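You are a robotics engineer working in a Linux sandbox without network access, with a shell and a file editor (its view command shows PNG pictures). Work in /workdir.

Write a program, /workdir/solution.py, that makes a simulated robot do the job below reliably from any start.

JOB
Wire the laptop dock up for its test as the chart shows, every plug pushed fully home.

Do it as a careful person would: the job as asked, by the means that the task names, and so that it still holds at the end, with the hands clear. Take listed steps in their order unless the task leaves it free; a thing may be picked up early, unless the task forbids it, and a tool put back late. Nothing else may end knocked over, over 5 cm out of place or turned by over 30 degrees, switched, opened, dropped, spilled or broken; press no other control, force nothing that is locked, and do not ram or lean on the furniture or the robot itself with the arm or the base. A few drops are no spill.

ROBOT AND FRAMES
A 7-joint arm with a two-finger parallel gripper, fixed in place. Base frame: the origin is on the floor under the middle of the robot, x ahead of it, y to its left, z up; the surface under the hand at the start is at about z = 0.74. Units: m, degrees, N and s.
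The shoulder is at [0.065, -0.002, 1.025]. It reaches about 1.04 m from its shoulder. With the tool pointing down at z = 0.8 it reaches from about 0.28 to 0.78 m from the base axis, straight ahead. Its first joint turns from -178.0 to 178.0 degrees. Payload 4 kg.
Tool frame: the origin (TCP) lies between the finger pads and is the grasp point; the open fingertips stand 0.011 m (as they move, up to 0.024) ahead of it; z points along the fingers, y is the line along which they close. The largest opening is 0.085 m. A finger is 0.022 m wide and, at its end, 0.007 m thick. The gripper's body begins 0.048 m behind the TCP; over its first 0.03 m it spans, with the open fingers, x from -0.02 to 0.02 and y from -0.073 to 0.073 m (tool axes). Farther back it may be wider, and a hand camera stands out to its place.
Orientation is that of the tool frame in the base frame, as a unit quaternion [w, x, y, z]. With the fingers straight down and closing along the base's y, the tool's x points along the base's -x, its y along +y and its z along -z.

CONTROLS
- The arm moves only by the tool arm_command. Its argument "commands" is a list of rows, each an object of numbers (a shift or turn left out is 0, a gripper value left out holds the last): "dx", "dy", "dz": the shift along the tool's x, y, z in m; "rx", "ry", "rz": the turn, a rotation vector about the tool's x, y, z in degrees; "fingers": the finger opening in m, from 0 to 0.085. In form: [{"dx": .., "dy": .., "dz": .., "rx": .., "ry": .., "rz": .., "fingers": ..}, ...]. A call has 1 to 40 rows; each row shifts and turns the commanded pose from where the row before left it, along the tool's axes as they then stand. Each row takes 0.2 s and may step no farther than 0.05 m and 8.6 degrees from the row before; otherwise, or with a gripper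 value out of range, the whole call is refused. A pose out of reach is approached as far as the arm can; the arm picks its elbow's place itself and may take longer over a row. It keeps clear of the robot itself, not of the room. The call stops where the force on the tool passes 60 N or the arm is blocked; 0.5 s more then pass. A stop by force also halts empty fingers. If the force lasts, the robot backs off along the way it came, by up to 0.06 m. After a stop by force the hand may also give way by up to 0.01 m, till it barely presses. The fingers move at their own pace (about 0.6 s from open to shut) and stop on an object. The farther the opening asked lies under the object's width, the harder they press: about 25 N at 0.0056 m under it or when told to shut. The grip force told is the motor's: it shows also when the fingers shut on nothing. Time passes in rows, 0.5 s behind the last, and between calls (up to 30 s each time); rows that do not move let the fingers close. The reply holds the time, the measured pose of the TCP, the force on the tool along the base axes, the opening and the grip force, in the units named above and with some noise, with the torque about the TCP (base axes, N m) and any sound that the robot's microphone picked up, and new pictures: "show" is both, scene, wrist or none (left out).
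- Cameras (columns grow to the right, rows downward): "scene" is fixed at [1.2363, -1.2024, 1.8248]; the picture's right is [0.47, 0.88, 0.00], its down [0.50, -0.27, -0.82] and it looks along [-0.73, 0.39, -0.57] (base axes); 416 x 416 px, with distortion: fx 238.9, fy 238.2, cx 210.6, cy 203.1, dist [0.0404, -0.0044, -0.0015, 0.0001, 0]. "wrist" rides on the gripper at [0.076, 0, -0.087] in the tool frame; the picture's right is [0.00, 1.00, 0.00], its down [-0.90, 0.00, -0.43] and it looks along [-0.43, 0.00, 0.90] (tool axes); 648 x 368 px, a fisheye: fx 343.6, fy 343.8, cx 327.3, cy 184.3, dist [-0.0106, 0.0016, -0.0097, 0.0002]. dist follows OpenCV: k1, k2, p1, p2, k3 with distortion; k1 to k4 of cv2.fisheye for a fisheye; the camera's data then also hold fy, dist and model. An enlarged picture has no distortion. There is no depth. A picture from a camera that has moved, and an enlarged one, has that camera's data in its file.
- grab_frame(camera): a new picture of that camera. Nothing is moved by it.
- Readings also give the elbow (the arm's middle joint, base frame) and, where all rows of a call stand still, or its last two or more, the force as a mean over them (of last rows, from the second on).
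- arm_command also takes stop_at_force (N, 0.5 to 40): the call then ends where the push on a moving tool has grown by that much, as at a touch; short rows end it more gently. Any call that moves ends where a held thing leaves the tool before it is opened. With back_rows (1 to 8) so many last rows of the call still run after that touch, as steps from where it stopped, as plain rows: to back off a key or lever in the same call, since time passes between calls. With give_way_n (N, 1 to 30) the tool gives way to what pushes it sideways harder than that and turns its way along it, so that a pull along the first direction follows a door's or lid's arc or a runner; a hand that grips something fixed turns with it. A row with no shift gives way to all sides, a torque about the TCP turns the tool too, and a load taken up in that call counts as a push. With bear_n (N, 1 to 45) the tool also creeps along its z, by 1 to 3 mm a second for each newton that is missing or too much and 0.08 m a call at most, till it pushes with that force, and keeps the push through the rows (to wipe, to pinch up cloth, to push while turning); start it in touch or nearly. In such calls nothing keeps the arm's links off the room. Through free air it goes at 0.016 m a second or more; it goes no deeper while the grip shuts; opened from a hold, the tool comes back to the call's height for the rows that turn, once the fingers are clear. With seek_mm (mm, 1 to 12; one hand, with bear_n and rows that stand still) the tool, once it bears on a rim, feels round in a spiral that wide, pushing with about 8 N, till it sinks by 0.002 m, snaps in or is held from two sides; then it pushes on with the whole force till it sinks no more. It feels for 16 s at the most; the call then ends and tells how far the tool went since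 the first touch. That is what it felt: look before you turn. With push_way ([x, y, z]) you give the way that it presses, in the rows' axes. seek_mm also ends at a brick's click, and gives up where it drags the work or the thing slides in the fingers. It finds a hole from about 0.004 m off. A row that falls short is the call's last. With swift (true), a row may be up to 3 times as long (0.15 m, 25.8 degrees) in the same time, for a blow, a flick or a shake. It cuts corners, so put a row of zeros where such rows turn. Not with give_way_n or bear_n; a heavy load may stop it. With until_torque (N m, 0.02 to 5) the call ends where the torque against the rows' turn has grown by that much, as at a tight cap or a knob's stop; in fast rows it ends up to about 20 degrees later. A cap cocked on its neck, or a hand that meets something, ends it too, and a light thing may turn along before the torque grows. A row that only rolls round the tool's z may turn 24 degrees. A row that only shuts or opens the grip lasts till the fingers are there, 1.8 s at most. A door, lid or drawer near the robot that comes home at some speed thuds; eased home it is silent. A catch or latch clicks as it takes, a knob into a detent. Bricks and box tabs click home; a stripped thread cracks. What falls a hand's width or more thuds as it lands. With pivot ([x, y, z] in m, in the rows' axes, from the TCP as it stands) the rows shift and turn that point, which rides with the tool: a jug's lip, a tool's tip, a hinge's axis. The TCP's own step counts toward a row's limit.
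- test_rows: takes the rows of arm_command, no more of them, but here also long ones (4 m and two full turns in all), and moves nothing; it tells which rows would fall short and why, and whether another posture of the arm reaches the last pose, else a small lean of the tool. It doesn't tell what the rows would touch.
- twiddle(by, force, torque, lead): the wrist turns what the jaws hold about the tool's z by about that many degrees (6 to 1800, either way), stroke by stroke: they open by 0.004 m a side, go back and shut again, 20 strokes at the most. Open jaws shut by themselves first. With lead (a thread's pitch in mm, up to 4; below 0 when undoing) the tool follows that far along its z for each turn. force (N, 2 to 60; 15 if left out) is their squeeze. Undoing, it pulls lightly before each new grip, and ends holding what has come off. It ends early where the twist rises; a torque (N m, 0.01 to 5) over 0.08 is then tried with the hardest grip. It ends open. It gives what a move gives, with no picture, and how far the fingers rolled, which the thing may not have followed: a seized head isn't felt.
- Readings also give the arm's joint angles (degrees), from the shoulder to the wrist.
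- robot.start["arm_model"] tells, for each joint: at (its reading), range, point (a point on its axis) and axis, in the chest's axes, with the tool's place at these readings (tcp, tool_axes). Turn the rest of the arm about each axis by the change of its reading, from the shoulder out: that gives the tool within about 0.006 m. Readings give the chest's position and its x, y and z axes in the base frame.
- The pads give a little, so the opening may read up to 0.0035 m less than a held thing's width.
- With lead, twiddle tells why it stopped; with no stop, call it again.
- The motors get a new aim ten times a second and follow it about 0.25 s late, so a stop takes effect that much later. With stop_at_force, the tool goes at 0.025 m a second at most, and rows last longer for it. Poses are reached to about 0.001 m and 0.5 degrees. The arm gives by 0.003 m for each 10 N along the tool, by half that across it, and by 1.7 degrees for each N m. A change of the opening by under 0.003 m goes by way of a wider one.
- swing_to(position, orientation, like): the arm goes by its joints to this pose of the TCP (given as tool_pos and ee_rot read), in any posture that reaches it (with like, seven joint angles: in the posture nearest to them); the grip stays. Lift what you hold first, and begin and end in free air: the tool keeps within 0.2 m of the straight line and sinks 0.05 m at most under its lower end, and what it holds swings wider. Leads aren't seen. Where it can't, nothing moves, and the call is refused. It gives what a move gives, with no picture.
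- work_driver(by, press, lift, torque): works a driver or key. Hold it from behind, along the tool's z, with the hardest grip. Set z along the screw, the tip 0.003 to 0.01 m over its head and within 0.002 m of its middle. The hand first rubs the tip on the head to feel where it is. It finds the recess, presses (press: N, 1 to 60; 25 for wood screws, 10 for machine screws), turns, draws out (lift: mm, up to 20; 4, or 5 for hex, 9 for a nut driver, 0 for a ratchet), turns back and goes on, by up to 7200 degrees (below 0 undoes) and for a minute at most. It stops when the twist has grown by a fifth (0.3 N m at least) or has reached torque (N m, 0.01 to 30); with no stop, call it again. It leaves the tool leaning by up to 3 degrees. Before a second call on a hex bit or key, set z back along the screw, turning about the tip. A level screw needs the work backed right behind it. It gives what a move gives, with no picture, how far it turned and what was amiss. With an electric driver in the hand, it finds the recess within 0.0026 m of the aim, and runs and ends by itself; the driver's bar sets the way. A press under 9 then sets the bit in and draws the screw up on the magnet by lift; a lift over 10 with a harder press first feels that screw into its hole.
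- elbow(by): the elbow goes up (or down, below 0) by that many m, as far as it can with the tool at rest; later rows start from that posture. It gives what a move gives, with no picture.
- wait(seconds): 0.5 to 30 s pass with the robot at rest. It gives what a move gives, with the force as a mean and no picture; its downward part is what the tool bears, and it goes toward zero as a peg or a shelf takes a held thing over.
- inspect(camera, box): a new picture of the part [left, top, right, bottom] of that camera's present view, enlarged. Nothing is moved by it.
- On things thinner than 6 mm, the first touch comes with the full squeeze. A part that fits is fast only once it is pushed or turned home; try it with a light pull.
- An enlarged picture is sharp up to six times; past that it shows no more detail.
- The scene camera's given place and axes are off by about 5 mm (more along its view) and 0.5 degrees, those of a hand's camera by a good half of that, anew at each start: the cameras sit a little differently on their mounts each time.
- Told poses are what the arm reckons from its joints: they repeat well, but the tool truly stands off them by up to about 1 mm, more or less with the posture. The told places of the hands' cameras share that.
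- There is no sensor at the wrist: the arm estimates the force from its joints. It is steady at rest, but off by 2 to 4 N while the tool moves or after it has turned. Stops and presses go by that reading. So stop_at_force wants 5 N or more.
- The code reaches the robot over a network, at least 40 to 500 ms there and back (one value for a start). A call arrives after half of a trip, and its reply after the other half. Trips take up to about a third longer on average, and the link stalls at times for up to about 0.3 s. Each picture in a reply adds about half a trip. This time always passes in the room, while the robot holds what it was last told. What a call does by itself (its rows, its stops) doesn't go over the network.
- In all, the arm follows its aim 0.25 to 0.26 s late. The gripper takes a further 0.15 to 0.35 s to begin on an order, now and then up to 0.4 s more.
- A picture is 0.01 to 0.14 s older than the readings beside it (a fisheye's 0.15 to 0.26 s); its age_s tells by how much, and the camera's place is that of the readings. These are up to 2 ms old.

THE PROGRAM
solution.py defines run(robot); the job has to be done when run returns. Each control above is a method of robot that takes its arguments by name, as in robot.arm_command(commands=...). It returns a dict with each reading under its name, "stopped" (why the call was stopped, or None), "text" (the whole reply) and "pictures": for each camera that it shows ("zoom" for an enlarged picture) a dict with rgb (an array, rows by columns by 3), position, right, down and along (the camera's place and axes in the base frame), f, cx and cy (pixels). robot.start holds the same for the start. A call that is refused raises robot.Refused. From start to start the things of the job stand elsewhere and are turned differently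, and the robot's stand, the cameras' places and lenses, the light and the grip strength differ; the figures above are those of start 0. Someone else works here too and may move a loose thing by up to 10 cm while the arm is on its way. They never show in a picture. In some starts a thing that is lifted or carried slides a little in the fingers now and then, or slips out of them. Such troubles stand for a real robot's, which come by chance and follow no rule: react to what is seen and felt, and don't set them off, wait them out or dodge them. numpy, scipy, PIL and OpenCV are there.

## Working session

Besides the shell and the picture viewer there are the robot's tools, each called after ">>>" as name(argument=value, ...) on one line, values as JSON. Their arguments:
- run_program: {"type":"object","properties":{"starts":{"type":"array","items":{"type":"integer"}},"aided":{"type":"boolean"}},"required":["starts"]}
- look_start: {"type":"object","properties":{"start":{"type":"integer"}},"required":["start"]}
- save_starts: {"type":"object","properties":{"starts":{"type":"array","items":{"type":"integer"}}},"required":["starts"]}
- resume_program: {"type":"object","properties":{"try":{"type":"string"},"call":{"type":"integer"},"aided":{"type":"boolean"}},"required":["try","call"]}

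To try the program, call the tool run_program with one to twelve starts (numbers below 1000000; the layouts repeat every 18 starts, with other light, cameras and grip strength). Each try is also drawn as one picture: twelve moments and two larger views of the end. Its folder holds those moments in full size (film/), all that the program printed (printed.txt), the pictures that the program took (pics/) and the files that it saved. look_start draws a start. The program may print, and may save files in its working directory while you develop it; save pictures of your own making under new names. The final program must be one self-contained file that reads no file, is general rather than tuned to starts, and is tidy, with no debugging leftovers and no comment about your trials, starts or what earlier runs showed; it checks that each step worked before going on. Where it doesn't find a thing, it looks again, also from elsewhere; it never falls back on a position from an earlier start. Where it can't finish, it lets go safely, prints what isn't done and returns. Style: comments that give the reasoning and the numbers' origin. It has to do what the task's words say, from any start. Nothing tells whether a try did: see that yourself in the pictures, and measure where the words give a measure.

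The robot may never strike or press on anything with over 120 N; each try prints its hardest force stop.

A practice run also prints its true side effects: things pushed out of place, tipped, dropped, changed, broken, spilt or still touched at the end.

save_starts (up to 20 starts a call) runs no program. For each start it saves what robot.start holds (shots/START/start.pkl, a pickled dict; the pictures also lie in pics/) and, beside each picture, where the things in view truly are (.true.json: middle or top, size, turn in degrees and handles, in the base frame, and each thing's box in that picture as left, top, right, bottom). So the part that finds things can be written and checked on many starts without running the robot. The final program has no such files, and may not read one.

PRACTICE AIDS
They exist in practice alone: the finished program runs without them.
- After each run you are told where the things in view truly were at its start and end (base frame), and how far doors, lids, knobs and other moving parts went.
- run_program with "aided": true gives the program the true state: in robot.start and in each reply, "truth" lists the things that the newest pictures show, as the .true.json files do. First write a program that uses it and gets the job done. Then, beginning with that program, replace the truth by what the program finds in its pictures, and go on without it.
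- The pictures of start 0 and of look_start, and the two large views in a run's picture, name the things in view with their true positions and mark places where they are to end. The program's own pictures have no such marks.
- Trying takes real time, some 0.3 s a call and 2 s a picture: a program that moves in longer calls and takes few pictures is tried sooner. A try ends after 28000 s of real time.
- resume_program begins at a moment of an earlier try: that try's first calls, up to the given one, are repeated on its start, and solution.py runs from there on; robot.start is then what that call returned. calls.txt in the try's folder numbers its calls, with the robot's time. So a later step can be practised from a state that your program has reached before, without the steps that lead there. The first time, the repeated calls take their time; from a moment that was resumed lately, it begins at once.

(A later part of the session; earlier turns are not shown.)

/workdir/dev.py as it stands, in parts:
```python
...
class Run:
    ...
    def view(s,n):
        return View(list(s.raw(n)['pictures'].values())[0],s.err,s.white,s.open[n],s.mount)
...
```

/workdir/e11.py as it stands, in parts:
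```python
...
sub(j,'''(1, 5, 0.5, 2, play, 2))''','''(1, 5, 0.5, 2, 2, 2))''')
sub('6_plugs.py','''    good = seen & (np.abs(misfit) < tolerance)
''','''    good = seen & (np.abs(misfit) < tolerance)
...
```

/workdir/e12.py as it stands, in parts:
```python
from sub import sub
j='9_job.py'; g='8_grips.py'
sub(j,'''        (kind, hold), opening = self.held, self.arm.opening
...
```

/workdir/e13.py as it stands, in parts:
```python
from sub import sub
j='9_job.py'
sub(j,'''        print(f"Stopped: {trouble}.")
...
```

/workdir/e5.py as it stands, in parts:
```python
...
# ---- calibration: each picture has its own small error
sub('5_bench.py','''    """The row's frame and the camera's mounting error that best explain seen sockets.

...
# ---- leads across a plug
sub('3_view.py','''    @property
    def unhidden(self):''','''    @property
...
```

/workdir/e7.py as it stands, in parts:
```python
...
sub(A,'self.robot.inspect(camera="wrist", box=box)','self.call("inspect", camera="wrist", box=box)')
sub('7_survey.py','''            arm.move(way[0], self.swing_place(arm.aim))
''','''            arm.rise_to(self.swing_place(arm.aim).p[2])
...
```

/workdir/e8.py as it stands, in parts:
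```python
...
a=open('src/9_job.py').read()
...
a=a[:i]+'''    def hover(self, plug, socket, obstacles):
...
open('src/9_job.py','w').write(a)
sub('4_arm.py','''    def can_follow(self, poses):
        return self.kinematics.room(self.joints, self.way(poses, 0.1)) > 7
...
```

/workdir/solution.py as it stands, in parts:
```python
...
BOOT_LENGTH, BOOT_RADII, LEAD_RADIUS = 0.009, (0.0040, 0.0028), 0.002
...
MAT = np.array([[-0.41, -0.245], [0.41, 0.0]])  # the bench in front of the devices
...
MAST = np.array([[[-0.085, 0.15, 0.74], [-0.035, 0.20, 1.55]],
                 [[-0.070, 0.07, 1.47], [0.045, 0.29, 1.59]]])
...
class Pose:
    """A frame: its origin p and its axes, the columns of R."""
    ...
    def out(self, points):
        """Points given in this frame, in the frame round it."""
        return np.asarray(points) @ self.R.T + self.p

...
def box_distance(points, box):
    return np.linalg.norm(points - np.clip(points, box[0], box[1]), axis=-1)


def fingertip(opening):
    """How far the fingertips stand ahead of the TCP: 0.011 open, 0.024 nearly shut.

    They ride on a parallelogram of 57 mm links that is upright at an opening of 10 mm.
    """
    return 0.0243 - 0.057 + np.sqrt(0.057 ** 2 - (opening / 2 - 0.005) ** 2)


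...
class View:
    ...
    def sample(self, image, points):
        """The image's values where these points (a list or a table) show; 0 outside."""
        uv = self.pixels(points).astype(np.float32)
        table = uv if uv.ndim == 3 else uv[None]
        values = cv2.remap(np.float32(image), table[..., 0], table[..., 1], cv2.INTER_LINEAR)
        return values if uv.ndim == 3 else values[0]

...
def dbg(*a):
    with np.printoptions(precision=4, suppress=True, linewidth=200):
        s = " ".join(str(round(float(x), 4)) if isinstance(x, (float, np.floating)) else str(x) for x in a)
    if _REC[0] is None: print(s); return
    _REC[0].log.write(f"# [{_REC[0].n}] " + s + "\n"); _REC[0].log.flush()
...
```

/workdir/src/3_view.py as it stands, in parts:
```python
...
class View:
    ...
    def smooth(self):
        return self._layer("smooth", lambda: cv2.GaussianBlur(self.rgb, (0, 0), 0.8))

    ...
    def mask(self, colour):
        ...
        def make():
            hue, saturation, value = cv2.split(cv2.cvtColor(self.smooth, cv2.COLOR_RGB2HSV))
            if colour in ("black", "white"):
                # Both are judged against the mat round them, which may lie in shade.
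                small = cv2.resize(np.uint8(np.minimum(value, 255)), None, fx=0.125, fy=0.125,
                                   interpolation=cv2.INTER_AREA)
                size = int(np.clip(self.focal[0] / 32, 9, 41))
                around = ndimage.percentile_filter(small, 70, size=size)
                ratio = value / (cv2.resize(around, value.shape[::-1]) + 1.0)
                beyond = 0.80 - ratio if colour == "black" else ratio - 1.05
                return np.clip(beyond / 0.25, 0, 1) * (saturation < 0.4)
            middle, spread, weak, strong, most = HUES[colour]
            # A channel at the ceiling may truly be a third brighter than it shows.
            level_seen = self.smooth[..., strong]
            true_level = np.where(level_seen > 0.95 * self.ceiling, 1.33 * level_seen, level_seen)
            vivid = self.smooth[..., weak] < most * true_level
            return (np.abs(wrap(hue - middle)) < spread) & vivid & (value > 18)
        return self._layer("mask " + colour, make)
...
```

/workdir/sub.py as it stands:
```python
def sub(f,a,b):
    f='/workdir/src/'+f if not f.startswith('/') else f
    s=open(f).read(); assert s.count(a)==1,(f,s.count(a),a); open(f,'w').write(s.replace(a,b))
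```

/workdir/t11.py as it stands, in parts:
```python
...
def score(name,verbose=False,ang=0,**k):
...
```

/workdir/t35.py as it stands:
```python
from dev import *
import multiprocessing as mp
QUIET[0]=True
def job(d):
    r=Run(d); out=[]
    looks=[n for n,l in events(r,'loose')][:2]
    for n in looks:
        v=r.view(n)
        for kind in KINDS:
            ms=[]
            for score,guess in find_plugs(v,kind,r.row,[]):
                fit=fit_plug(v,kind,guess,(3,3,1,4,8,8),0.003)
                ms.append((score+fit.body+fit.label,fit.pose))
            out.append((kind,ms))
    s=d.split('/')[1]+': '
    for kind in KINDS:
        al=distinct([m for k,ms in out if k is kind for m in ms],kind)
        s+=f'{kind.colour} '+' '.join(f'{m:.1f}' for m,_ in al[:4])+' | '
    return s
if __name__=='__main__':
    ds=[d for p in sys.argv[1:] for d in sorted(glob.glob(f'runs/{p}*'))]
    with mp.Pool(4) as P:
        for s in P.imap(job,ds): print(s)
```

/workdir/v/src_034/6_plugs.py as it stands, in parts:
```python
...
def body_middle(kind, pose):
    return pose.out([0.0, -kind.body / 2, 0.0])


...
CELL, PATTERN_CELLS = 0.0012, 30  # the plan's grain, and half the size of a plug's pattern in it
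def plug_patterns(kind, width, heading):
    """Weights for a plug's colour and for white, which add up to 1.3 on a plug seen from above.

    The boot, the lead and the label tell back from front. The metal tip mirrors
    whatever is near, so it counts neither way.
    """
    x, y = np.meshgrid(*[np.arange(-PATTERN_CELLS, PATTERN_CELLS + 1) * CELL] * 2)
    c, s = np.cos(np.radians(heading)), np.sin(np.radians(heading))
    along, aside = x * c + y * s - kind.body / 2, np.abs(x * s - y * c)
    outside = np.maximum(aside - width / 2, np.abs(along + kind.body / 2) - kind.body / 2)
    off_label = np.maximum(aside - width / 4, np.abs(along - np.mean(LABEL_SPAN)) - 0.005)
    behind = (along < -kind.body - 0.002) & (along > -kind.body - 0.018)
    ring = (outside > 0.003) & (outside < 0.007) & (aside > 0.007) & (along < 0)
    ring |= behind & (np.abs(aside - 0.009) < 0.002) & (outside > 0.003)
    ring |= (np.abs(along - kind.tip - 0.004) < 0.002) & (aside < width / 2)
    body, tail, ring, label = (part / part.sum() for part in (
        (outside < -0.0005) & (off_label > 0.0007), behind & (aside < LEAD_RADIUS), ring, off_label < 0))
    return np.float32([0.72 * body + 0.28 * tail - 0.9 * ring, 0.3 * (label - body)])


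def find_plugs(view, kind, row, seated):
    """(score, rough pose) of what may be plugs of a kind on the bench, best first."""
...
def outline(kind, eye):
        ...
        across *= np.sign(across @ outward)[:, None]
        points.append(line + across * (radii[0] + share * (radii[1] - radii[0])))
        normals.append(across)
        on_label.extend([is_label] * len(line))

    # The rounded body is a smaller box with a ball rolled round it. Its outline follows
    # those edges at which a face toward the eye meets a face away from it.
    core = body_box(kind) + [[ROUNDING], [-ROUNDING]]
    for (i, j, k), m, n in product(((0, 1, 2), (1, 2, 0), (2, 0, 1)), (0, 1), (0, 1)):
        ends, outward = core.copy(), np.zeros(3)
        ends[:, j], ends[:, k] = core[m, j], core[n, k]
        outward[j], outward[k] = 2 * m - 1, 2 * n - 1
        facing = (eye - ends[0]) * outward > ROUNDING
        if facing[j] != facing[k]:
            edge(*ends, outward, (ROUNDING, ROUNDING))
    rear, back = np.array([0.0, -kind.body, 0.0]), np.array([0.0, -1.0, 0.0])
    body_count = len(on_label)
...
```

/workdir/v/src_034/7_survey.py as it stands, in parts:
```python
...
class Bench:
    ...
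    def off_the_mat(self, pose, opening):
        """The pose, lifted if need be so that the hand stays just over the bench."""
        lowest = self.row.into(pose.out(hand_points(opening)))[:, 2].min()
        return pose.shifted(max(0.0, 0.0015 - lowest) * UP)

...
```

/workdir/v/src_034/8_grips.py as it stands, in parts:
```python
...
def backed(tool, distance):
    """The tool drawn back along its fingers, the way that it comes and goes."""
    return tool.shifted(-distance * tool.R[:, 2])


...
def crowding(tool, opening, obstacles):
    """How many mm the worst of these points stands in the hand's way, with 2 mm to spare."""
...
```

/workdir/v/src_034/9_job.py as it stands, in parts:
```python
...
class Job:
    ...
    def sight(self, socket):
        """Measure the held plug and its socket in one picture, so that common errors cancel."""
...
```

```bash
cd /workdir && python3 - <<'E'
from sub import sub
sub('3_view.py','''            level_seen = self.smooth[..., strong]
            true_level = np.where(level_seen > 0.95 * self.ceiling, 1.33 * level_seen, level_seen)
            vivid = self.smooth[..., weak] < most * true_level
''','''            clipped = self.smooth[..., strong] > 0.95 * self.ceiling
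            vivid = self.smooth[..., weak] < most * self.smooth[..., strong] * (1 + clipped / 3)
''')
E
cat > final.sh <<'E'
#!/bin/bash
cd /workdir; cat src/[1-9]_*.py | grep -v '^ *dbg(' > solution.py; python3 -m py_compile solution.py
E
chmod +x final.sh; ./final.sh; grep -n "dbg" solution.py; wc -l solution.py; awk 'length>100{print FILENAME": "FNR": "length}' solution.py | wc -l;  awk 'length>100{print FNR": "length": "$0}' solution.py; python3 -m pyflakes solution.py 2>&1 | head; python3 -m pycodestyle --version; python3 -m flake8 --version
```

```text
1523 solution.py
17
378: 102:             gap = min(box_distance(links, box).min() for box in MAST) - 0.07  # half the elbow's width
511: 102:             return min(posture[0], 20) + posture[0] / 10 - np.abs(posture[1] - self.joints).max() / 30
618: 101:     if weakest[i, j] < 0.08 or not score[i, j] or view.sample(view.unhidden, points[i, j:j + 1]) < 1:
647: 104:     spread = np.r_[[20, 20, 1.5, 3], [3, 3, 4, 0.3, 0.3, 0.3], ([0.7] * 3 + [0.1] * 3) * len(sightings)]
733: 105:         (outside < -0.0005) & (off_label > 0.0007), behind & (aside < LEAD_RADIUS), ring, off_label < 0))
739: 101:     x, y = np.meshgrid(*[np.arange(a, b, CELL) for a, b in zip(MAT[0] - 0.03, MAT[1] + [0.03, 0.0])])
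746: 102:     patches = sliding_window_view(padded, (2, 2 * PATTERN_CELLS + 1, 2 * PATTERN_CELLS + 1))[0][thick]
748: 102:     scores = np.tensordot(patches, [plug_patterns(kind, *shape) for shape in shapes], [(1, 2, 3)] * 2)
763: 104:         if all(np.linalg.norm(body_middle(kind, pose) - body_middle(kind, p)) > 0.013 for _, p in kept):
813: 104:     on_boot = ((behind > 0) & (behind < 0.02) & (np.hypot(sight[..., 0], sight[..., 2]) < girth)).any(1)
958: 104:         pose = next(chain(filter(self.direct, poses[:len(skews)]), filter(self.reachable, poses)), None)
1074: 101:     firmness = np.r_[np.ones(len(body)), np.interp(behind, [BOOT_LENGTH, 0.03, 0.08], [1, 0.3, 0.1])]
1113: 105:             along = bench.off_the_mat(Pose(between + (past_axis - fingertip(width)) * R[:, 2], R), width)
1116: 106:             crowded, opening = min((crowding(tool, across + 2 * gap, obstacles) + tight, across + 2 * gap)
1213: 103:                     doubts = sum(np.linalg.norm(fit.pose.p - place) < 0.015 for place in self.mistaken)
1264: 106:             starts = [rough.pose] + [pose for _, pose in find_plugs(view, kind, self.row, self.seats)[:2]]
1265: 101:             off = 30 if aside else 4  # it may not lie on the bench, but hang from a socket or a lead
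python3.13: No module named pyflakes
python3.13: No module named pycodestyle
python3.13: No module named flake8
```

```bash
cd /workdir && python3 t35.py 022 023
```

```text
022_start100: yellow 2.9 2.7 | blue 3.1 2.8 | black 2.8 2.4 1.0 1.0 | red 2.7 2.6 0.9 | 
022_start101: yellow 3.0 2.8 | blue 3.2 2.9 | black 3.1 2.9 1.5 0.9 | red 2.6 2.6 | 
022_start102: yellow 2.9 2.8 | blue 3.1 2.8 | black 3.1 3.0 1.5 1.2 | red 2.8 2.7 | 
022_start103: yellow 2.8 2.8 | blue 3.0 2.9 | black 3.1 3.1 1.4 1.0 | red 2.7 2.6 | 
022_start104: yellow 3.0 3.0 | blue 3.1 2.8 | black 2.9 2.9 1.3 1.0 | red 2.7 2.7 0.9 | 
022_start105: yellow 2.9 2.9 | blue 3.1 2.7 | black 3.1 3.0 1.4 0.9 | red 2.7 2.6 1.0 0.7 | 
022_start106: yellow 2.8 2.6 | blue 3.1 2.8 0.6 | black 3.0 2.8 1.3 0.9 | red 2.9 2.7 0.6 | 
022_start107: yellow 3.1 3.0 | blue 3.2 3.0 | black 3.1 3.0 1.0 0.9 | red 2.7 2.6 | 
022_start108: yellow 2.9 2.7 | blue 3.1 3.0 | black 3.1 2.8 1.5 1.0 | red 2.7 2.6 0.9 | 
022_start109: yellow 3.1 3.0 | blue 3.1 3.0 1.0 | black 3.2 3.1 1.4 1.0 | red 2.7 2.7 0.9 | 
022_start110: yellow 2.6 2.5 | blue 3.0 3.0 | black 3.0 3.0 1.4 0.8 | red 2.6 2.4 1.1 | 
022_start111: yellow 2.9 2.3 | blue 3.0 2.9 0.8 | black 3.1 3.0 1.1 0.8 | red 2.8 1.7 | 
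023_start1012: yellow 3.0 2.9 0.9 | blue 3.2 2.9 | black 3.1 3.0 1.3 0.9 | red 2.7 2.6 1.0 | 
023_start1013: yellow 3.1 3.0 | blue 3.1 2.8 1.0 0.8 | black 3.1 3.1 1.2 1.1 | red 2.6 2.6 | 
023_start1014: yellow 3.1 2.7 | blue 3.1 3.0 | black 3.1 2.8 1.3 1.0 | red 2.6 2.3 1.1 | 
023_start1015: yellow 2.9 2.9 | blue 3.1 3.1 | black 3.1 3.1 1.1 1.1 | red 2.7 2.6 | 
023_start1016: yellow 2.6 2.6 | blue 3.0 3.0 | black 3.1 3.0 1.0 0.9 | red 2.8 2.1 | 
023_start1017: yellow 3.0 2.8 | blue 3.2 2.8 | black 3.1 3.0 1.3 0.9 | red 2.8 2.7 1.1 0.8 | 
023_start1018: yellow 2.9 2.6 | blue 3.0 2.9 | black 3.1 2.8 1.0 0.9 | red 2.9 2.6 | 
023_start1019: yellow 2.9 2.8 | blue 3.0 2.7 0.6 | black 3.1 2.8 1.0 1.0 | red 3.0 2.6 | 
023_start1020: yellow 2.9 2.8 | blue 3.0 2.6 | black 3.1 3.1 1.0 1.0 | red 2.9 2.6 | 
023_start1021: yellow  | blue  | black  | red  | 
023_start1022: yellow 3.0 2.8 | blue 3.2 2.8 | black 3.1 2.8 1.2 0.9 | red 2.6 2.6 0.7 | 
023_start1023: yellow 3.0 3.0 | blue 3.1 2.7 | black 3.1 3.1 1.4 0.9 | red 2.9 2.9 0.9 0.7 | 
```

```bash
cd /workdir && python3 - <<'E'
from sub import sub
sub('4_arm.py','''            gap = min(box_distance(links, box).min() for box in MAST) - 0.07  # half the elbow's width
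''','''            gap = min(box_distance(links, box).min() for box in MAST) - 0.07  # the elbow's radius
''')
sub('4_arm.py','''            return min(posture[0], 20) + posture[0] / 10 - np.abs(posture[1] - self.joints).max() / 30
''','''            room, joints = posture
            return min(room, 20) + room / 10 - np.abs(joints - self.joints).max() / 30

''')
sub('5_bench.py','''    if weakest[i, j] < 0.08 or not score[i, j] or view.sample(view.unhidden, points[i, j:j + 1]) < 1:
''','''    hidden = view.sample(view.unhidden, points[i, j:j + 1])[0] < 1
    if weakest[i, j] < 0.08 or not score[i, j] or hidden:
''')
sub('5_bench.py','''    spread = np.r_[[20, 20, 1.5, 3], [3, 3, 4, 0.3, 0.3, 0.3], ([0.7] * 3 + [0.1] * 3) * len(sightings)]
''','''    spread = np.r_[[20, 20, 1.5, 3], [3, 3, 4, 0.3, 0.3, 0.3],
                   [0.7, 0.7, 0.7, 0.1, 0.1, 0.1] * len(sightings)]
''')
sub('6_plugs.py','''    body, tail, ring, label = (part / part.sum() for part in (
        (outside < -0.0005) & (off_label > 0.0007), behind & (aside < LEAD_RADIUS), ring, off_label < 0))
''','''    body, tail = (outside < -0.0005) & (off_label > 0.0007), behind & (aside < LEAD_RADIUS)
    body, tail, ring, label = (part / part.sum() for part in (body, tail, ring, off_label < 0))
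''')
sub('6_plugs.py','''    x, y = np.meshgrid(*[np.arange(a, b, CELL) for a, b in zip(MAT[0] - 0.03, MAT[1] + [0.03, 0.0])])
''','''    x, y = np.meshgrid(*[np.arange(a, b, CELL) for a, b in zip(MAT[0] - 0.03, MAT[1] + [0.03, 0])])
''')
sub('6_plugs.py','''    patches = sliding_window_view(padded, (2, 2 * PATTERN_CELLS + 1, 2 * PATTERN_CELLS + 1))[0][thick]
''','''    size = 2 * PATTERN_CELLS + 1
    patches = sliding_window_view(padded, (2, size, size))[0][thick]
''')
sub('6_plugs.py','''    scores = np.tensordot(patches, [plug_patterns(kind, *shape) for shape in shapes], [(1, 2, 3)] * 2)
''','''    patterns = [plug_patterns(kind, *shape) for shape in shapes]
    scores = np.tensordot(patches, patterns, [(1, 2, 3)] * 2)
''')
sub('6_plugs.py','''        if all(np.linalg.norm(body_middle(kind, pose) - body_middle(kind, p)) > 0.013 for _, p in kept):
''','''        place = body_middle(kind, pose)
        if all(np.linalg.norm(place - body_middle(kind, other)) > 0.013 for _, other in kept):
''')
sub('6_plugs.py','''    on_boot = ((behind > 0) & (behind < 0.02) & (np.hypot(sight[..., 0], sight[..., 2]) < girth)).any(1)
''','''    off_axis = np.hypot(sight[..., 0], sight[..., 2])
    on_boot = ((behind > 0) & (behind < 0.02) & (off_axis < girth)).any(1)
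''')
sub('7_survey.py','''        pose = next(chain(filter(self.direct, poses[:len(skews)]), filter(self.reachable, poses)), None)
''','''        usable = chain(filter(self.direct, poses[:len(skews)]), filter(self.reachable, poses))
        pose = next(usable, None)
''')
sub('8_grips.py','''    firmness = np.r_[np.ones(len(body)), np.interp(behind, [BOOT_LENGTH, 0.03, 0.08], [1, 0.3, 0.1])]
    return plug.pose.out(np.vstack([body, tail])), firmness
''','''    firmness = np.interp(behind, [BOOT_LENGTH, 0.03, 0.08], [1, 0.3, 0.1])
    return plug.pose.out(np.vstack([body, tail])), np.r_[np.ones(len(body)), firmness]
''')
sub('8_grips.py','''            along = bench.off_the_mat(Pose(between + (past_axis - fingertip(width)) * R[:, 2], R), width)
''','''            along = bench.off_the_mat(backed(Pose(between, R), fingertip(width) - past_axis), width)
''')
sub('8_grips.py','''            crowded, opening = min((crowding(tool, across + 2 * gap, obstacles) + tight, across + 2 * gap)
                                   for gap, tight in ((0.0045, 0.0), (0.0025, 0.5)))
''','''            crowded, opening = min((crowding(tool, across + play, obstacles) + tight, across + play)
                                   for play, tight in ((0.009, 0.0), (0.005, 0.5)))
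''')
sub('9_job.py','''                    doubts = sum(np.linalg.norm(fit.pose.p - place) < 0.015 for place in self.mistaken)
''','''                    doubts = sum(np.linalg.norm(fit.pose.p - p) < 0.015 for p in self.mistaken)
''')
sub('9_job.py','''            starts = [rough.pose] + [pose for _, pose in find_plugs(view, kind, self.row, self.seats)[:2]]
            off = 30 if aside else 4  # it may not lie on the bench, but hang from a socket or a lead
''','''            found = find_plugs(view, kind, self.row, self.seats)  # it may have been moved since
            starts = [rough.pose] + [pose for _, pose in found[:2]]
            off = 30 if aside else 4  # it may hang from a socket or a lead, off the bench
''')
E
./final.sh; awk 'length>100{print FNR": "length": "$0}' solution.py
cat > unused.py <<'E'
import ast,re,collections
src=open('solution.py').read(); t=ast.parse(src)
words=collections.Counter()
for n in ast.walk(t):
    if isinstance(n,ast.Name) and isinstance(n.ctx,ast.Load): words[n.id]+=1
    if isinstance(n,ast.Attribute) and isinstance(n.ctx,ast.Load): words[n.attr]+=1
for n in ast.walk(t):
    if isinstance(n,(ast.FunctionDef,ast.ClassDef)) and not words[n.name] and not n.name.startswith('__'): print('def',n.name)
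    if isinstance(n,ast.alias) and not words[(n.asname or n.name)]: print('import',n.name)
    if isinstance(n,ast.Attribute) and isinstance(n.ctx,ast.Store) and not words[n.attr]: print('attr',n.attr)
    if isinstance(n,ast.FunctionDef):
        L={m.id for m in ast.walk(n) if isinstance(m,ast.Name) and isinstance(m.ctx,ast.Load)}
        S={m.id for m in ast.walk(n) if isinstance(m,ast.Name) and isinstance(m.ctx,ast.Store)}|{a.arg for a in n.args.args+n.args.kwonlyargs}
        if S-L-{'_','self'}: print('local',n.name,S-L-{'_','self'})
for n in t.body:
    if isinstance(n,ast.Assign):
        for m in ast.walk(n):
            if isinstance(m,ast.Name) and isinstance(m.ctx,ast.Store) and not words[m.id]: print('global',m.id)
import symtable,builtins
top=symtable.symtable(src,'s','exec'); G={s.get_name() for s in top.get_symbols() if s.is_assigned() or s.is_imported() or s.is_namespace()}
def walk(tb):
    for s in tb.get_symbols():
        if s.is_global() and s.get_name() not in G and not hasattr(builtins,s.get_name()): print('undefined',tb.get_name(),s.get_name())
    for c in tb.get_children(): walk(c)
walk(top)
E
python3 unused.py; grep -n -i "start\b\|trial\|run[s ]\|earlier\|tried\|debug\|open(" solution.py | cut -c1-150
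```

```text
local outline {'i'}
def run
334:    def __init__(self, start):
335:        model = start["arm_model"]
336:        self.chest = Pose(start["chest position"], np.array(start["chest axes"]).T)
402:        self.robot, self.reply = robot, robot.start
403:        self.kinematics = Kinematics(robot.start)
405:        self.lens = robot.start["pictures"]["wrist"]
435:            start = way[-1]
436:            far, angle = start.gap(pose)
438:            way += [start.toward(pose, (k + 1) / count) for k in range(count)]
498:        start, start_joints = self.pose, self.joints
502:            hop = Pose(start.toward(pose, share).p, tool_axes(heading, 0))
986:        teal, orange, tried = [], [], []
998:                    if np.hypot(*guess.p[:2]) < 0.85 and all(guess.gap(t)[0] > 0.01 for t in tried):
999:                        tried.append(guess)
1079:    """Points on a plug and on the straight start of its lead, and how firm each is."""
1504:            if not self.todo:  # later work may have tugged at earlier plugs
```

```bash
cd /workdir && python3 - <<'E'
from sub import sub
sub('6_plugs.py','for (i, j, k), m, n in product(((0, 1, 2), (1, 2, 0), (2, 0, 1)), (0, 1), (0, 1)):','for (j, k), m, n in product(((1, 2), (2, 0), (0, 1)), (0, 1), (0, 1)):')
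import random; random.seed(5)
print([18*random.randrange(200,55000)+k%18 for k in range(36)])
E
./final.sh; python3 unused.py; md5sum solution.py
```

```text
[738396, 304921, 878636, 426531, 941638, 818087, 876408, 772765, 628856, 37809, 552880, 918965, 297390, 769171, 64778, 188637, 137158, 442187, 556920, 294463, 452756, 645033, 123880, 680639, 297726, 19069, 866132, 259263, 485074, 333299, 218388, 906889, 463010, 191877, 902410, 943955]
def run
d890dc4719dbe20aed25ece8dd39c597  solution.py
```

>>> run_program(starts=[738396,304921,878636,426531,941638,818087,876408,772765,628856,37809,552880,918965])

```text
start 738396: the program ran to its end; ended at 701 s after 295 calls; force stops 0; side effects: none; picture: runs/035_start738396/film.png
truly, at the start (base frame, m): yellow network lead middle [0.117, 0.416, 0.743]; yellow network plug middle [0.079, 0.484, 0.746], turned 0.0 degrees; yellow network plug middle [0.154, 0.485, 0.746], turned 1.0 degrees; black video lead middle [0.056, 0.356, 0.736]; black video plug middle [-0.059, 0.484, 0.745], turned -11.0 degrees; black video plug middle [0.214, 0.43, 0.746], turned -12.0 degrees; blue data lead middle [0.419, 0.469, 0.743]; blue data plug middle [0.348, 0.511, 0.745], turned 25.0 degrees; blue data plug middle [0.433, 0.55, 0.745], turned 25.0 degrees; red power lead middle [0.308, 0.382, 0.742]; red power plug middle [0.218, 0.539, 0.745], turned -25.0 degrees; red power plug middle [0.485, 0.417, 0.745], turned -25.0 degrees; wiring chart middle [0.177, 0.779, 0.915], turned 2.0 degrees
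truly, at the end (base frame, m): yellow network lead middle [0.109, 0.512, 0.776]; yellow network plug middle [0.071, 0.58, 0.782], turned 0.0 degrees; yellow network plug middle [0.146, 0.58, 0.782], turned 0.0 degrees; black video lead middle [0.053, 0.474, 0.757]; black video plug middle [-0.085, 0.575, 0.782], turned 0.0 degrees; black video plug middle [0.192, 0.575, 0.782], turned 0.0 degrees; blue data lead middle [0.331, 0.507, 0.776]; blue data plug middle [0.284, 0.575, 0.782], turned 0.0 degrees; blue data plug middle [0.377, 0.575, 0.782], turned 0.0 degrees; red power lead middle [0.383, 0.472, 0.757]; red power plug middle [0.238, 0.575, 0.782], turned 0.0 degrees; red power plug middle [0.531, 0.575, 0.782], turned 0.0 degrees; wiring chart middle [0.177, 0.779, 0.915], turned 2.0 degrees
All eight plugs are home.

start 304921: the program ran to its end; ended at 428 s after 229 calls; force stops 0; side effects: none; picture: runs/035_start304921/film.png
truly, at the start (base frame, m): yellow network lead middle [0.187, 0.4, 0.743]; yellow network plug middle [0.242, 0.455, 0.746], turned -74.0 degrees; yellow network plug middle [0.263, 0.383, 0.746], turned -74.0 degrees; black video lead middle [0.159, 0.366, 0.742]; black video plug middle [0.142, 0.538, 0.745], turned -47.0 degrees; black video plug middle [0.329, 0.334, 0.745], turned -47.0 degrees; blue data lead middle [0.402, 0.17, 0.743]; blue data plug middle [0.424, 0.25, 0.745], turned -49.0 degrees; blue data plug middle [0.485, 0.179, 0.745], turned -49.0 degrees; red power lead middle [0.336, 0.129, 0.742]; red power plug middle [0.373, 0.305, 0.745], turned -66.0 degrees; red power plug middle [0.491, 0.037, 0.745], turned -66.0 degrees; wiring chart middle [0.559, 0.489, 0.915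], turned -46.0 degrees
truly, at the end (base frame, m): yellow network lead middle [0.262, 0.391, 0.776]; yellow network plug middle [0.283, 0.466, 0.782], turned -45.0 degrees; yellow network plug middle [0.337, 0.413, 0.782], turned -45.0 degrees; black video lead middle [0.196, 0.403, 0.758]; black video plug middle [0.169, 0.573, 0.783], turned -45.0 degrees; black video plug middle [0.366, 0.377, 0.782], turned -45.0 degrees; blue data lead middle [0.416, 0.231, 0.778]; blue data plug middle [0.431, 0.312, 0.782], turned -45.0 degrees; blue data plug middle [0.497, 0.246, 0.782], turned -45.0 degrees; red power lead middle [0.429, 0.168, 0.757]; red power plug middle [0.398, 0.345, 0.782], turned -45.0 degrees; red power plug middle [0.605, 0.137, 0.782], turned -45.0 degrees; wiring chart middle [0.559, 0.489, 0.915], turned -46.0 degrees
All eight plugs are home.

start 878636: the program ran to its end; ended at 519 s after 216 calls; force stops 0; side effects: none; picture: runs/035_start878636/film.png
truly, at the start (base frame, m): yellow network lead middle [0.294, 0.401, 0.743]; yellow network plug middle [0.303, 0.478, 0.746], turned -35.0 degrees; yellow network plug middle [0.364, 0.435, 0.746], turned -35.0 degrees; black video lead middle [0.248, 0.403, 0.742]; black video plug middle [0.262, 0.575, 0.745], turned -58.0 degrees; black video plug middle [0.409, 0.341, 0.745], turned -58.0 degrees; blue data lead middle [0.507, 0.187, 0.743]; blue data plug middle [0.511, 0.27, 0.745], turned -37.0 degrees; blue data plug middle [0.585, 0.214, 0.745], turned -37.0 degrees; red power lead middle [0.484, 0.099, 0.739]; red power plug middle [0.417, 0.266, 0.745], turned -33.0 degrees; red power plug middle [0.664, 0.108, 0.745], turned -33.0 degrees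; wiring chart middle [0.626, 0.527, 0.915], turned -47.0 degrees
truly, at the end (base frame, m): yellow network lead middle [0.368, 0.427, 0.776]; yellow network plug middle [0.39, 0.501, 0.782], turned -45.0 degrees; yellow network plug middle [0.443, 0.448, 0.782], turned -45.0 degrees; black video lead middle [0.303, 0.438, 0.757]; black video plug middle [0.276, 0.608, 0.783], turned -45.0 degrees; black video plug middle [0.472, 0.412, 0.782], turned -45.0 degrees; blue data lead middle [0.522, 0.266, 0.777]; blue data plug middle [0.537, 0.347, 0.782], turned -45.0 degrees; blue data plug middle [0.603, 0.281, 0.782], turned -45.0 degrees; red power lead middle [0.535, 0.204, 0.756]; red power plug middle [0.504, 0.38, 0.782], turned -45.0 degrees; red power plug middle [0.712, 0.173, 0.782], turned -45.0 degrees; wiring chart middle [0.626, 0.527, 0.915], turned -47.0 degrees
All eight plugs are home.

start 426531: the program ran to its end; ended at 417 s after 212 calls; force stops 0; side effects: none; picture: runs/035_start426531/film.png
truly, at the start (base frame, m): yellow network lead middle [0.329, 0.3, 0.747]; yellow network plug middle [0.326, 0.382, 0.746], turned -27.0 degrees; yellow network plug middle [0.407, 0.33, 0.749], turned -43.0 degrees; black video lead middle [0.28, 0.303, 0.742]; black video plug middle [0.224, 0.468, 0.745], turned -32.0 degrees; black video plug middle [0.453, 0.316, 0.745], turned -36.0 degrees; blue data lead middle [0.459, 0.119, 0.746]; blue data plug middle [0.465, 0.201, 0.745], turned -38.0 degrees; blue data plug middle [0.537, 0.146, 0.745], turned -37.0 degrees; red power lead middle [0.51, 0.095, 0.742]; red power plug middle [0.484, 0.274, 0.745], turned -46.0 degrees; red power plug middle [0.688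, 0.062, 0.745], turned -46.0 degrees; wiring chart middle [0.689, 0.464, 0.915], turned -45.0 degrees
truly, at the end (base frame, m): yellow network lead middle [0.368, 0.356, 0.78]; yellow network plug middle [0.389, 0.431, 0.782], turned -45.0 degrees; yellow network plug middle [0.443, 0.378, 0.782], turned -45.0 degrees; black video lead middle [0.302, 0.368, 0.756]; black video plug middle [0.276, 0.537, 0.782], turned -45.0 degrees; black video plug middle [0.471, 0.342, 0.782], turned -45.0 degrees; blue data lead middle [0.522, 0.195, 0.777]; blue data plug middle [0.537, 0.276, 0.782], turned -45.0 degrees; blue data plug middle [0.603, 0.211, 0.782], turned -45.0 degrees; red power lead middle [0.535, 0.133, 0.757]; red power plug middle [0.504, 0.309, 0.782], turned -45.0 degrees; red power plug middle [0.711, 0.102, 0.782], turned -45.0 degrees; wiring chart middle [0.689, 0.464, 0.915], turned -45.0 degrees
All eight plugs are home.

start 941638: the program ran to its end; ended at 451 s after 220 calls; force stops 0; side effects: none; picture: runs/035_start941638/film.png
truly, at the start (base frame, m): yellow network lead middle [0.332, 0.401, 0.743]; yellow network plug middle [0.348, 0.477, 0.746], turned -40.0 degrees; yellow network plug middle [0.405, 0.429, 0.746], turned -40.0 degrees; black video lead middle [0.23, 0.373, 0.742]; black video plug middle [0.253, 0.544, 0.745], turned -61.0 degrees; black video plug middle [0.387, 0.302, 0.745], turned -60.0 degrees; blue data lead middle [0.429, 0.184, 0.743]; blue data plug middle [0.433, 0.267, 0.745], turned -37.0 degrees; blue data plug middle [0.507, 0.211, 0.745], turned -37.0 degrees; red power lead middle [0.391, 0.17, 0.731]; red power plug middle [0.374, 0.347, 0.746], turned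 -50.0 degrees
truly, at the end (base frame, m): yellow network lead middle [0.368, 0.427, 0.776]; yellow network plug middle [0.39, 0.501, 0.782], turned -45.0 degrees; yellow network plug middle [0.443, 0.448, 0.782], turned -45.0 degrees; black video lead middle [0.303, 0.438, 0.757]; black video plug middle [0.276, 0.608, 0.782], turned -45.0 degrees; black video plug middle [0.471, 0.412, 0.782], turned -45.0 degrees; blue data lead middle [0.522, 0.266, 0.777]; blue data plug middle [0.537, 0.347, 0.782], turned -45.0 degrees; blue data plug middle [0.603, 0.281, 0.782], turned -45.0 degrees; red power lead middle [0.534, 0.204, 0.757]; red power plug middle [0.504, 0.38, 0.782], turned -45.0 degrees; red power plug middle [0.712, 0.173, 0.782], turned -45.0 degrees; wiring chart middle [0.708, 0.475, 0.915], turned -37.0 degrees
All eight plugs are home.

start 818087: the program ran to its end; ended at 645 s after 286 calls; force stops 0; side effects: none; picture: runs/035_start818087/film.png
truly, at the start (base frame, m): yellow network lead middle [0.124, 0.473, 0.743]; yellow network plug middle [0.087, 0.541, 0.746], turned -1.0 degrees; yellow network plug middle [0.162, 0.541, 0.746], turned -1.0 degrees; black video lead middle [0.032, 0.378, 0.742]; black video plug middle [-0.074, 0.515, 0.745], turned -15.0 degrees; black video plug middle [0.193, 0.441, 0.745], turned -15.0 degrees; blue data lead middle [0.291, 0.38, 0.746]; blue data plug middle [0.257, 0.456, 0.746], turned -10.0 degrees; blue data plug middle [0.349, 0.439, 0.746], turned -9.0 degrees; red power lead middle [0.369, 0.407, 0.742]; red power plug middle [0.238, 0.531, 0.745], turned -8.0 degrees; red power plug middle [0.528, 0.491, 0.745], turned -8.0 degrees; wiring chart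 middle [0.173, 0.783, 0.915], turned -6.0 degrees
truly, at the end (base frame, m): yellow network lead middle [0.108, 0.512, 0.775]; yellow network plug middle [0.071, 0.58, 0.782], turned 0.0 degrees; yellow network plug middle [0.146, 0.58, 0.782], turned 0.0 degrees; black video lead middle [0.053, 0.474, 0.756]; black video plug middle [-0.085, 0.575, 0.782], turned 0.0 degrees; black video plug middle [0.192, 0.575, 0.782], turned 0.0 degrees; blue data lead middle [0.331, 0.507, 0.777]; blue data plug middle [0.284, 0.575, 0.782], turned 0.0 degrees; blue data plug middle [0.377, 0.575, 0.782], turned 0.0 degrees; red power lead middle [0.385, 0.472, 0.757]; red power plug middle [0.238, 0.575, 0.782], turned 0.0 degrees; red power plug middle [0.531, 0.575, 0.782], turned 0.0 degrees; wiring chart middle [0.173, 0.783, 0.915], turned -6.0 degrees
All eight plugs are home.

start 876408: the program ran to its end; ended at 512 s after 218 calls; force stops 0; side effects: none; picture: runs/035_start876408/film.png
truly, at the start (base frame, m): yellow network lead middle [0.373, 0.429, 0.743]; yellow network plug middle [0.397, 0.503, 0.746], turned -47.0 degrees; yellow network plug middle [0.448, 0.448, 0.746], turned -47.0 degrees; black video lead middle [0.314, 0.426, 0.742]; black video plug middle [0.278, 0.595, 0.745], turned -41.0 degrees; black video plug middle [0.486, 0.413, 0.745], turned -41.0 degrees; blue data lead middle [0.549, 0.266, 0.743]; blue data plug middle [0.56, 0.348, 0.745], turned -41.0 degrees; blue data plug middle [0.629, 0.287, 0.745], turned -41.0 degrees; red power lead middle [0.501, 0.147, 0.738]; red power plug middle [0.409, 0.302, 0.745], turned -24.0 degrees; red power plug middle [0.676, 0.183, 0.745], turned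 -24.0 degrees; wiring chart middle [0.712, 0.568, 0.915], turned -49.0 degrees
truly, at the end (base frame, m): yellow network lead middle [0.403, 0.462, 0.776]; yellow network plug middle [0.425, 0.537, 0.782], turned -45.0 degrees; yellow network plug middle [0.478, 0.484, 0.782], turned -45.0 degrees; black video lead middle [0.338, 0.474, 0.756]; black video plug middle [0.311, 0.644, 0.782], turned -45.0 degrees; black video plug middle [0.507, 0.448, 0.782], turned -45.0 degrees; blue data lead middle [0.557, 0.302, 0.777]; blue data plug middle [0.572, 0.383, 0.782], turned -45.0 degrees; blue data plug middle [0.638, 0.317, 0.782], turned -45.0 degrees; red power lead middle [0.57, 0.24, 0.757]; red power plug middle [0.54, 0.415, 0.782], turned -45.0 degrees; red power plug middle [0.747, 0.208, 0.782], turned -45.0 degrees; wiring chart middle [0.712, 0.568, 0.915], turned -49.0 degrees
All eight plugs are home.

start 772765: the program ran to its end; ended at 471 s after 217 calls; force stops 0; side effects: none; picture: runs/035_start772765/film.png
truly, at the start (base frame, m): yellow network lead middle [0.368, 0.337, 0.743]; yellow network plug middle [0.367, 0.415, 0.746], turned -28.0 degrees; yellow network plug middle [0.434, 0.38, 0.746], turned -28.0 degrees; black video lead middle [0.27, 0.358, 0.742]; black video plug middle [0.284, 0.53, 0.745], turned -58.0 degrees; black video plug middle [0.431, 0.295, 0.745], turned -58.0 degrees; blue data plug middle [0.534, 0.238, 0.745], turned -33.0 degrees; blue data plug middle [0.612, 0.187, 0.745], turned -33.0 degrees; red power lead middle [0.543, 0.131, 0.742]; red power plug middle [0.534, 0.311, 0.745], turned -52.0 degrees
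truly, at the end (base frame, m): yellow network lead middle [0.403, 0.392, 0.776]; yellow network plug middle [0.425, 0.466, 0.782], turned -45.0 degrees; yellow network plug middle [0.478, 0.413, 0.782], turned -45.0 degrees; black video lead middle [0.338, 0.403, 0.757]; black video plug middle [0.311, 0.573, 0.783], turned -45.0 degrees; black video plug middle [0.507, 0.377, 0.782], turned -45.0 degrees; blue data lead middle [0.557, 0.231, 0.778]; blue data plug middle [0.572, 0.312, 0.782], turned -45.0 degrees; blue data plug middle [0.638, 0.246, 0.782], turned -45.0 degrees; red power lead middle [0.57, 0.169, 0.757]; red power plug middle [0.54, 0.345, 0.782], turned -45.0 degrees; red power plug middle [0.747, 0.137, 0.782], turned -45.0 degrees; wiring chart middle [0.665, 0.503, 0.915], turned -47.0 degrees
All eight plugs are home.

start 628856: the program ran to its end; ended at 477 s after 232 calls; force stops 0; side effects: none; picture: runs/035_start628856/film.png
truly, at the start (base frame, m): yellow network lead middle [0.44, 0.321, 0.743]; yellow network plug middle [0.443, 0.399, 0.746], turned -31.0 degrees; yellow network plug middle [0.508, 0.36, 0.746], turned -31.0 degrees; black video lead middle [0.375, 0.346, 0.742]; black video plug middle [0.334, 0.514, 0.745], turned -40.0 degrees; black video plug middle [0.548, 0.337, 0.745], turned -40.0 degrees; blue data lead middle [0.614, 0.194, 0.743]; blue data plug middle [0.627, 0.276, 0.745], turned -44.0 degrees; blue data plug middle [0.695, 0.211, 0.745], turned -44.0 degrees; red power lead middle [0.551, 0.108, 0.74]; red power plug middle [0.564, 0.287, 0.745], turned -59.0 degrees; blue port board middle [0.117, 0.657, 0.758], turned -45.0 degrees; charging board middle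 [0.176, 0.716, 0.76], turned -45.0 degrees; laptop ram board middle [0.059, 0.712, 0.756], turned -45.0 degrees; pink parts rest middle [0.108, 0.716, 0.747], turned -45.0 degrees; yellow clock cell middle [0.141, 0.752, 0.757], turned -45.0 degrees
truly, at the end (base frame, m): yellow network lead middle [0.474, 0.392, 0.776]; yellow network plug middle [0.496, 0.466, 0.782], turned -45.0 degrees; yellow network plug middle [0.549, 0.413, 0.782], turned -45.0 degrees; black video lead middle [0.409, 0.403, 0.757]; black video plug middle [0.382, 0.573, 0.782], turned -45.0 degrees; black video plug middle [0.578, 0.377, 0.782], turned -45.0 degrees; blue data lead middle [0.628, 0.231, 0.777]; blue data plug middle [0.643, 0.312, 0.782], turned -45.0 degrees; blue data plug middle [0.709, 0.246, 0.782], turned -45.0 degrees; red power lead middle [0.641, 0.168, 0.757]; red power plug middle [0.61, 0.345, 0.782], turned -45.0 degrees; red power plug middle [0.818, 0.137, 0.782], turned -45.0 degrees; wiring chart middle [0.731, 0.554, 0.915], turned -45.0 degrees
All eight plugs are home.

start 37809: the program ran to its end; ended at 518 s after 234 calls; force stops 0; side effects: none; picture: runs/035_start37809/film.png
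truly, at the start (base frame, m): yellow network lead middle [0.345, 0.272, 0.744]; yellow network plug middle [0.358, 0.344, 0.747], turned -42.0 degrees; yellow network plug middle [0.421, 0.305, 0.746], turned -42.0 degrees; black video lead middle [0.306, 0.295, 0.744]; black video plug middle [0.278, 0.465, 0.745], turned -44.0 degrees; black video plug middle [0.475, 0.27, 0.745], turned -44.0 degrees; blue data lead middle [0.5, 0.125, 0.743]; blue data plug middle [0.541, 0.197, 0.745], turned -64.0 degrees; red power lead middle [0.514, 0.028, 0.742]; red power plug middle [0.457, 0.199, 0.745], turned -36.0 degrees; blue port board middle [0.046, 0.586, 0.758], turned -45.0 degrees; charging board middle [0.105, 0.646, 0.76], turned -45.0 degrees; wiring chart middle [0.711, 0.405, 0.915], turned -51.0 degrees
truly, at the end (base frame, m): yellow network lead middle [0.403, 0.322, 0.772]; yellow network plug middle [0.425, 0.395, 0.782], turned -45.0 degrees; yellow network plug middle [0.478, 0.342, 0.782], turned -45.0 degrees; black video lead middle [0.349, 0.34, 0.767]; black video plug middle [0.311, 0.502, 0.782], turned -45.0 degrees; black video plug middle [0.507, 0.306, 0.782], turned -45.0 degrees; blue data lead middle [0.557, 0.16, 0.777]; blue data plug middle [0.572, 0.241, 0.782], turned -45.0 degrees; blue data plug middle [0.638, 0.175, 0.782], turned -45.0 degrees; red power lead middle [0.57, 0.098, 0.757]; red power plug middle [0.54, 0.274, 0.782], turned -45.0 degrees; red power plug middle [0.747, 0.067, 0.782], turned -45.0 degrees; wiring chart middle [0.711, 0.405, 0.915], turned -51.0 degrees
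All eight plugs are home.

start 552880: the program ran to its end; ended at 410 s after 216 calls; force stops 0; side effects: none; picture: runs/035_start552880/film.png
truly, at the start (base frame, m): yellow network lead middle [0.28, 0.381, 0.743]; yellow network plug middle [0.307, 0.454, 0.746], turned -49.0 degrees; yellow network plug middle [0.357, 0.398, 0.746], turned -48.0 degrees; black video lead middle [0.217, 0.369, 0.737]; black video plug middle [0.193, 0.54, 0.745], turned -46.0 degrees; black video plug middle [0.387, 0.342, 0.745], turned -46.0 degrees; blue data lead middle [0.495, 0.203, 0.743]; blue data plug middle [0.526, 0.28, 0.745], turned -56.0 degrees; blue data plug middle [0.578, 0.203, 0.745], turned -56.0 degrees; red power lead middle [0.444, 0.121, 0.732]; red power plug middle [0.391, 0.292, 0.746], turned -39.0 degrees; red power plug middle [0.621, 0.111, 0.745], turned -38.0 degrees
truly, at the end (base frame, m): yellow network lead middle [0.368, 0.427, 0.776]; yellow network plug middle [0.39, 0.501, 0.782], turned -45.0 degrees; yellow network plug middle [0.443, 0.448, 0.782], turned -45.0 degrees; black video lead middle [0.303, 0.438, 0.757]; black video plug middle [0.276, 0.608, 0.782], turned -45.0 degrees; black video plug middle [0.471, 0.412, 0.782], turned -45.0 degrees; blue data lead middle [0.522, 0.266, 0.777]; blue data plug middle [0.537, 0.347, 0.782], turned -45.0 degrees; blue data plug middle [0.603, 0.281, 0.782], turned -45.0 degrees; red power lead middle [0.534, 0.204, 0.757]; red power plug middle [0.504, 0.38, 0.782], turned -45.0 degrees; red power plug middle [0.712, 0.173, 0.782], turned -45.0 degrees; wiring chart middle [0.586, 0.6, 0.915], turned -44.0 degrees
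All eight plugs are home.

start 918965: the program ran to its end; ended at 516 s after 242 calls; force stops 0; side effects: none; picture: runs/035_start918965/film.png
truly, at the start (base frame, m): yellow network lead middle [0.263, 0.251, 0.745]; yellow network plug middle [0.292, 0.323, 0.746], turned -51.0 degrees; yellow network plug middle [0.34, 0.265, 0.747], turned -52.0 degrees; black video lead middle [0.237, 0.311, 0.743]; black video plug middle [0.209, 0.482, 0.745], turned -44.0 degrees; black video plug middle [0.408, 0.289, 0.745], turned -44.0 degrees; blue data lead middle [0.431, 0.074, 0.743]; blue data plug middle [0.416, 0.154, 0.745], turned -25.0 degrees; blue data plug middle [0.5, 0.119, 0.745], turned -23.0 degrees; red power lead middle [0.442, 0.046, 0.742]; red power plug middle [0.44, 0.226, 0.745], turned -50.0 degrees; red power plug middle [0.613, -0.009, 0.745], turned -54.0 degrees; wiring chart middle [0.643, 0.417, 0.915], turned -43.0 degrees
truly, at the end (base frame, m): yellow network lead middle [0.333, 0.321, 0.774]; yellow network plug middle [0.354, 0.395, 0.782], turned -45.0 degrees; yellow network plug middle [0.407, 0.342, 0.782], turned -45.0 degrees; black video lead middle [0.273, 0.348, 0.767]; black video plug middle [0.24, 0.502, 0.782], turned -45.0 degrees; black video plug middle [0.436, 0.306, 0.782], turned -45.0 degrees; blue data lead middle [0.486, 0.16, 0.777]; blue data plug middle [0.501, 0.241, 0.782], turned -45.0 degrees; blue data plug middle [0.567, 0.175, 0.782], turned -45.0 degrees; red power lead middle [0.5, 0.097, 0.757]; red power plug middle [0.469, 0.274, 0.782], turned -45.0 degrees; red power plug middle [0.676, 0.067, 0.782], turned -45.0 degrees; wiring chart middle [0.643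, 0.417, 0.915], turned -43.0 degrees
All eight plugs are home.
```

View /workdir/runs/035_start738396/film.png

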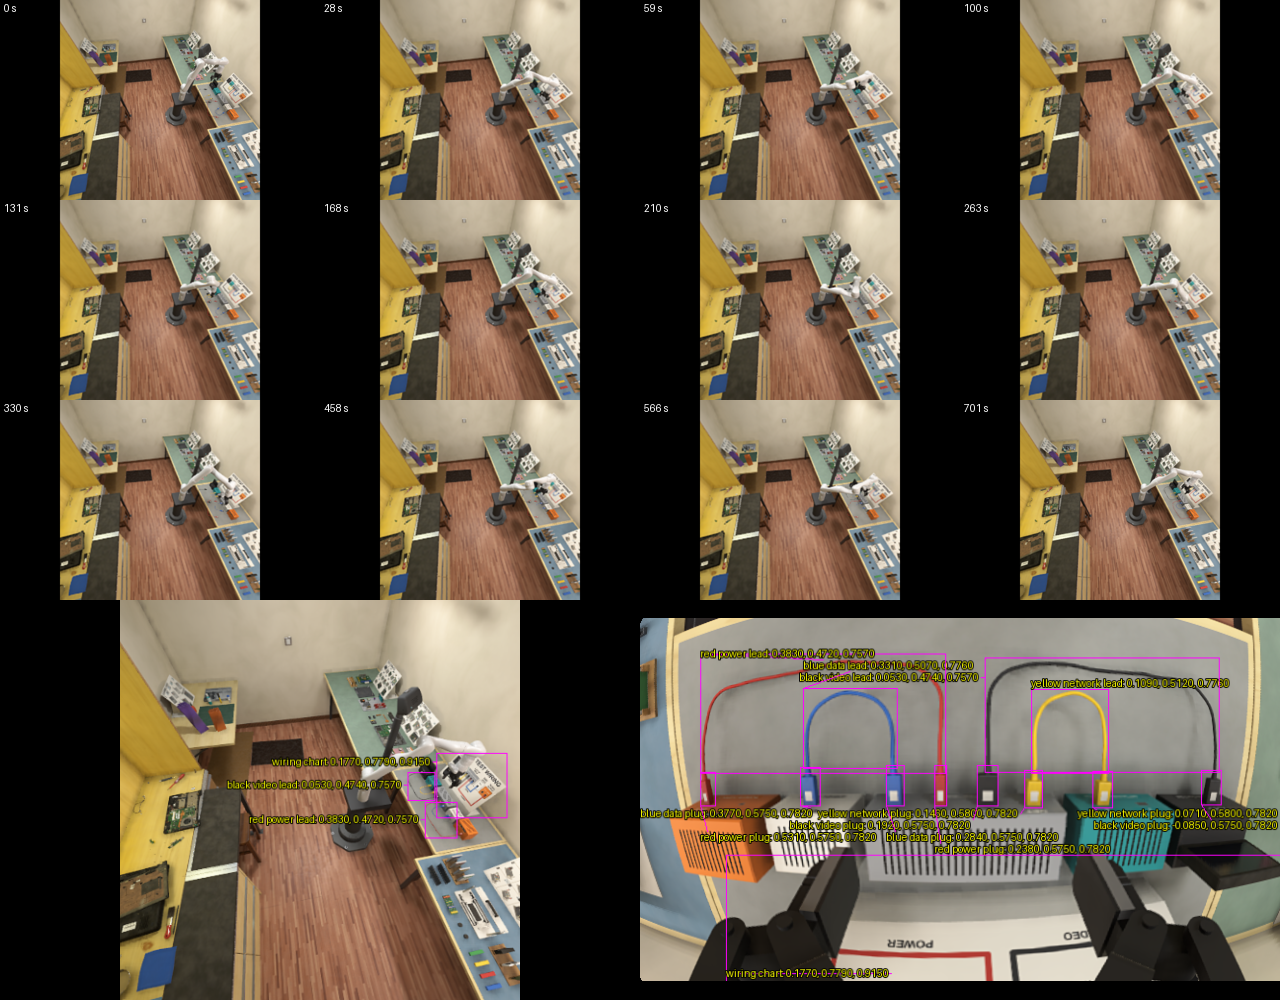

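```bash
cd /workdir && ls runs/035_start738396 runs/035_start738396/film; ls runs/035_start738396/pics | tail -8; cat runs/035_*/printed.txt | sort | uniq -c; awk '{print $2,$3}' runs/035_start738396/calls.txt | head -3; head -5 runs/035_start738396/calls.txt | cut -c1-200; for d in runs/035_*; do echo $d $(grep -c swing_to $d/calls.txt) $(grep -c grab_frame $d/calls.txt); done
```

```text
runs/035_start738396:
calls.txt
film
film.png
pics
printed.txt
solution.py

runs/035_start738396/film:
00_0s.png
01_28s.png
02_59s.png
03_100s.png
04_131s.png
05_168s.png
06_210s.png
07_263s.png
08_330s.png
09_458s.png
10_566s.png
11_701s.png
325_zoom.json
325_zoom.png
327_zoom.json
327_zoom.png
335_zoom.json
335_zoom.png
339_zoom.json
339_zoom.png
     12 All eight plugs are home.
5.8 s
6.0 s
9.4 s
1 5.8 s swing_to
2 6.0 s grab_frame
3 9.4 s arm_command
4 9.6 s grab_frame
5 13.7 s arm_command
runs/035_start304921 12 16
runs/035_start37809 29 16
runs/035_start426531 14 14
runs/035_start552880 14 16
runs/035_start628856 25 17
runs/035_start738396 73 17
runs/035_start772765 16 15
runs/035_start818087 66 16
runs/035_start876408 14 17
runs/035_start878636 14 16
runs/035_start918965 36 14
runs/035_start941638 15 18
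```

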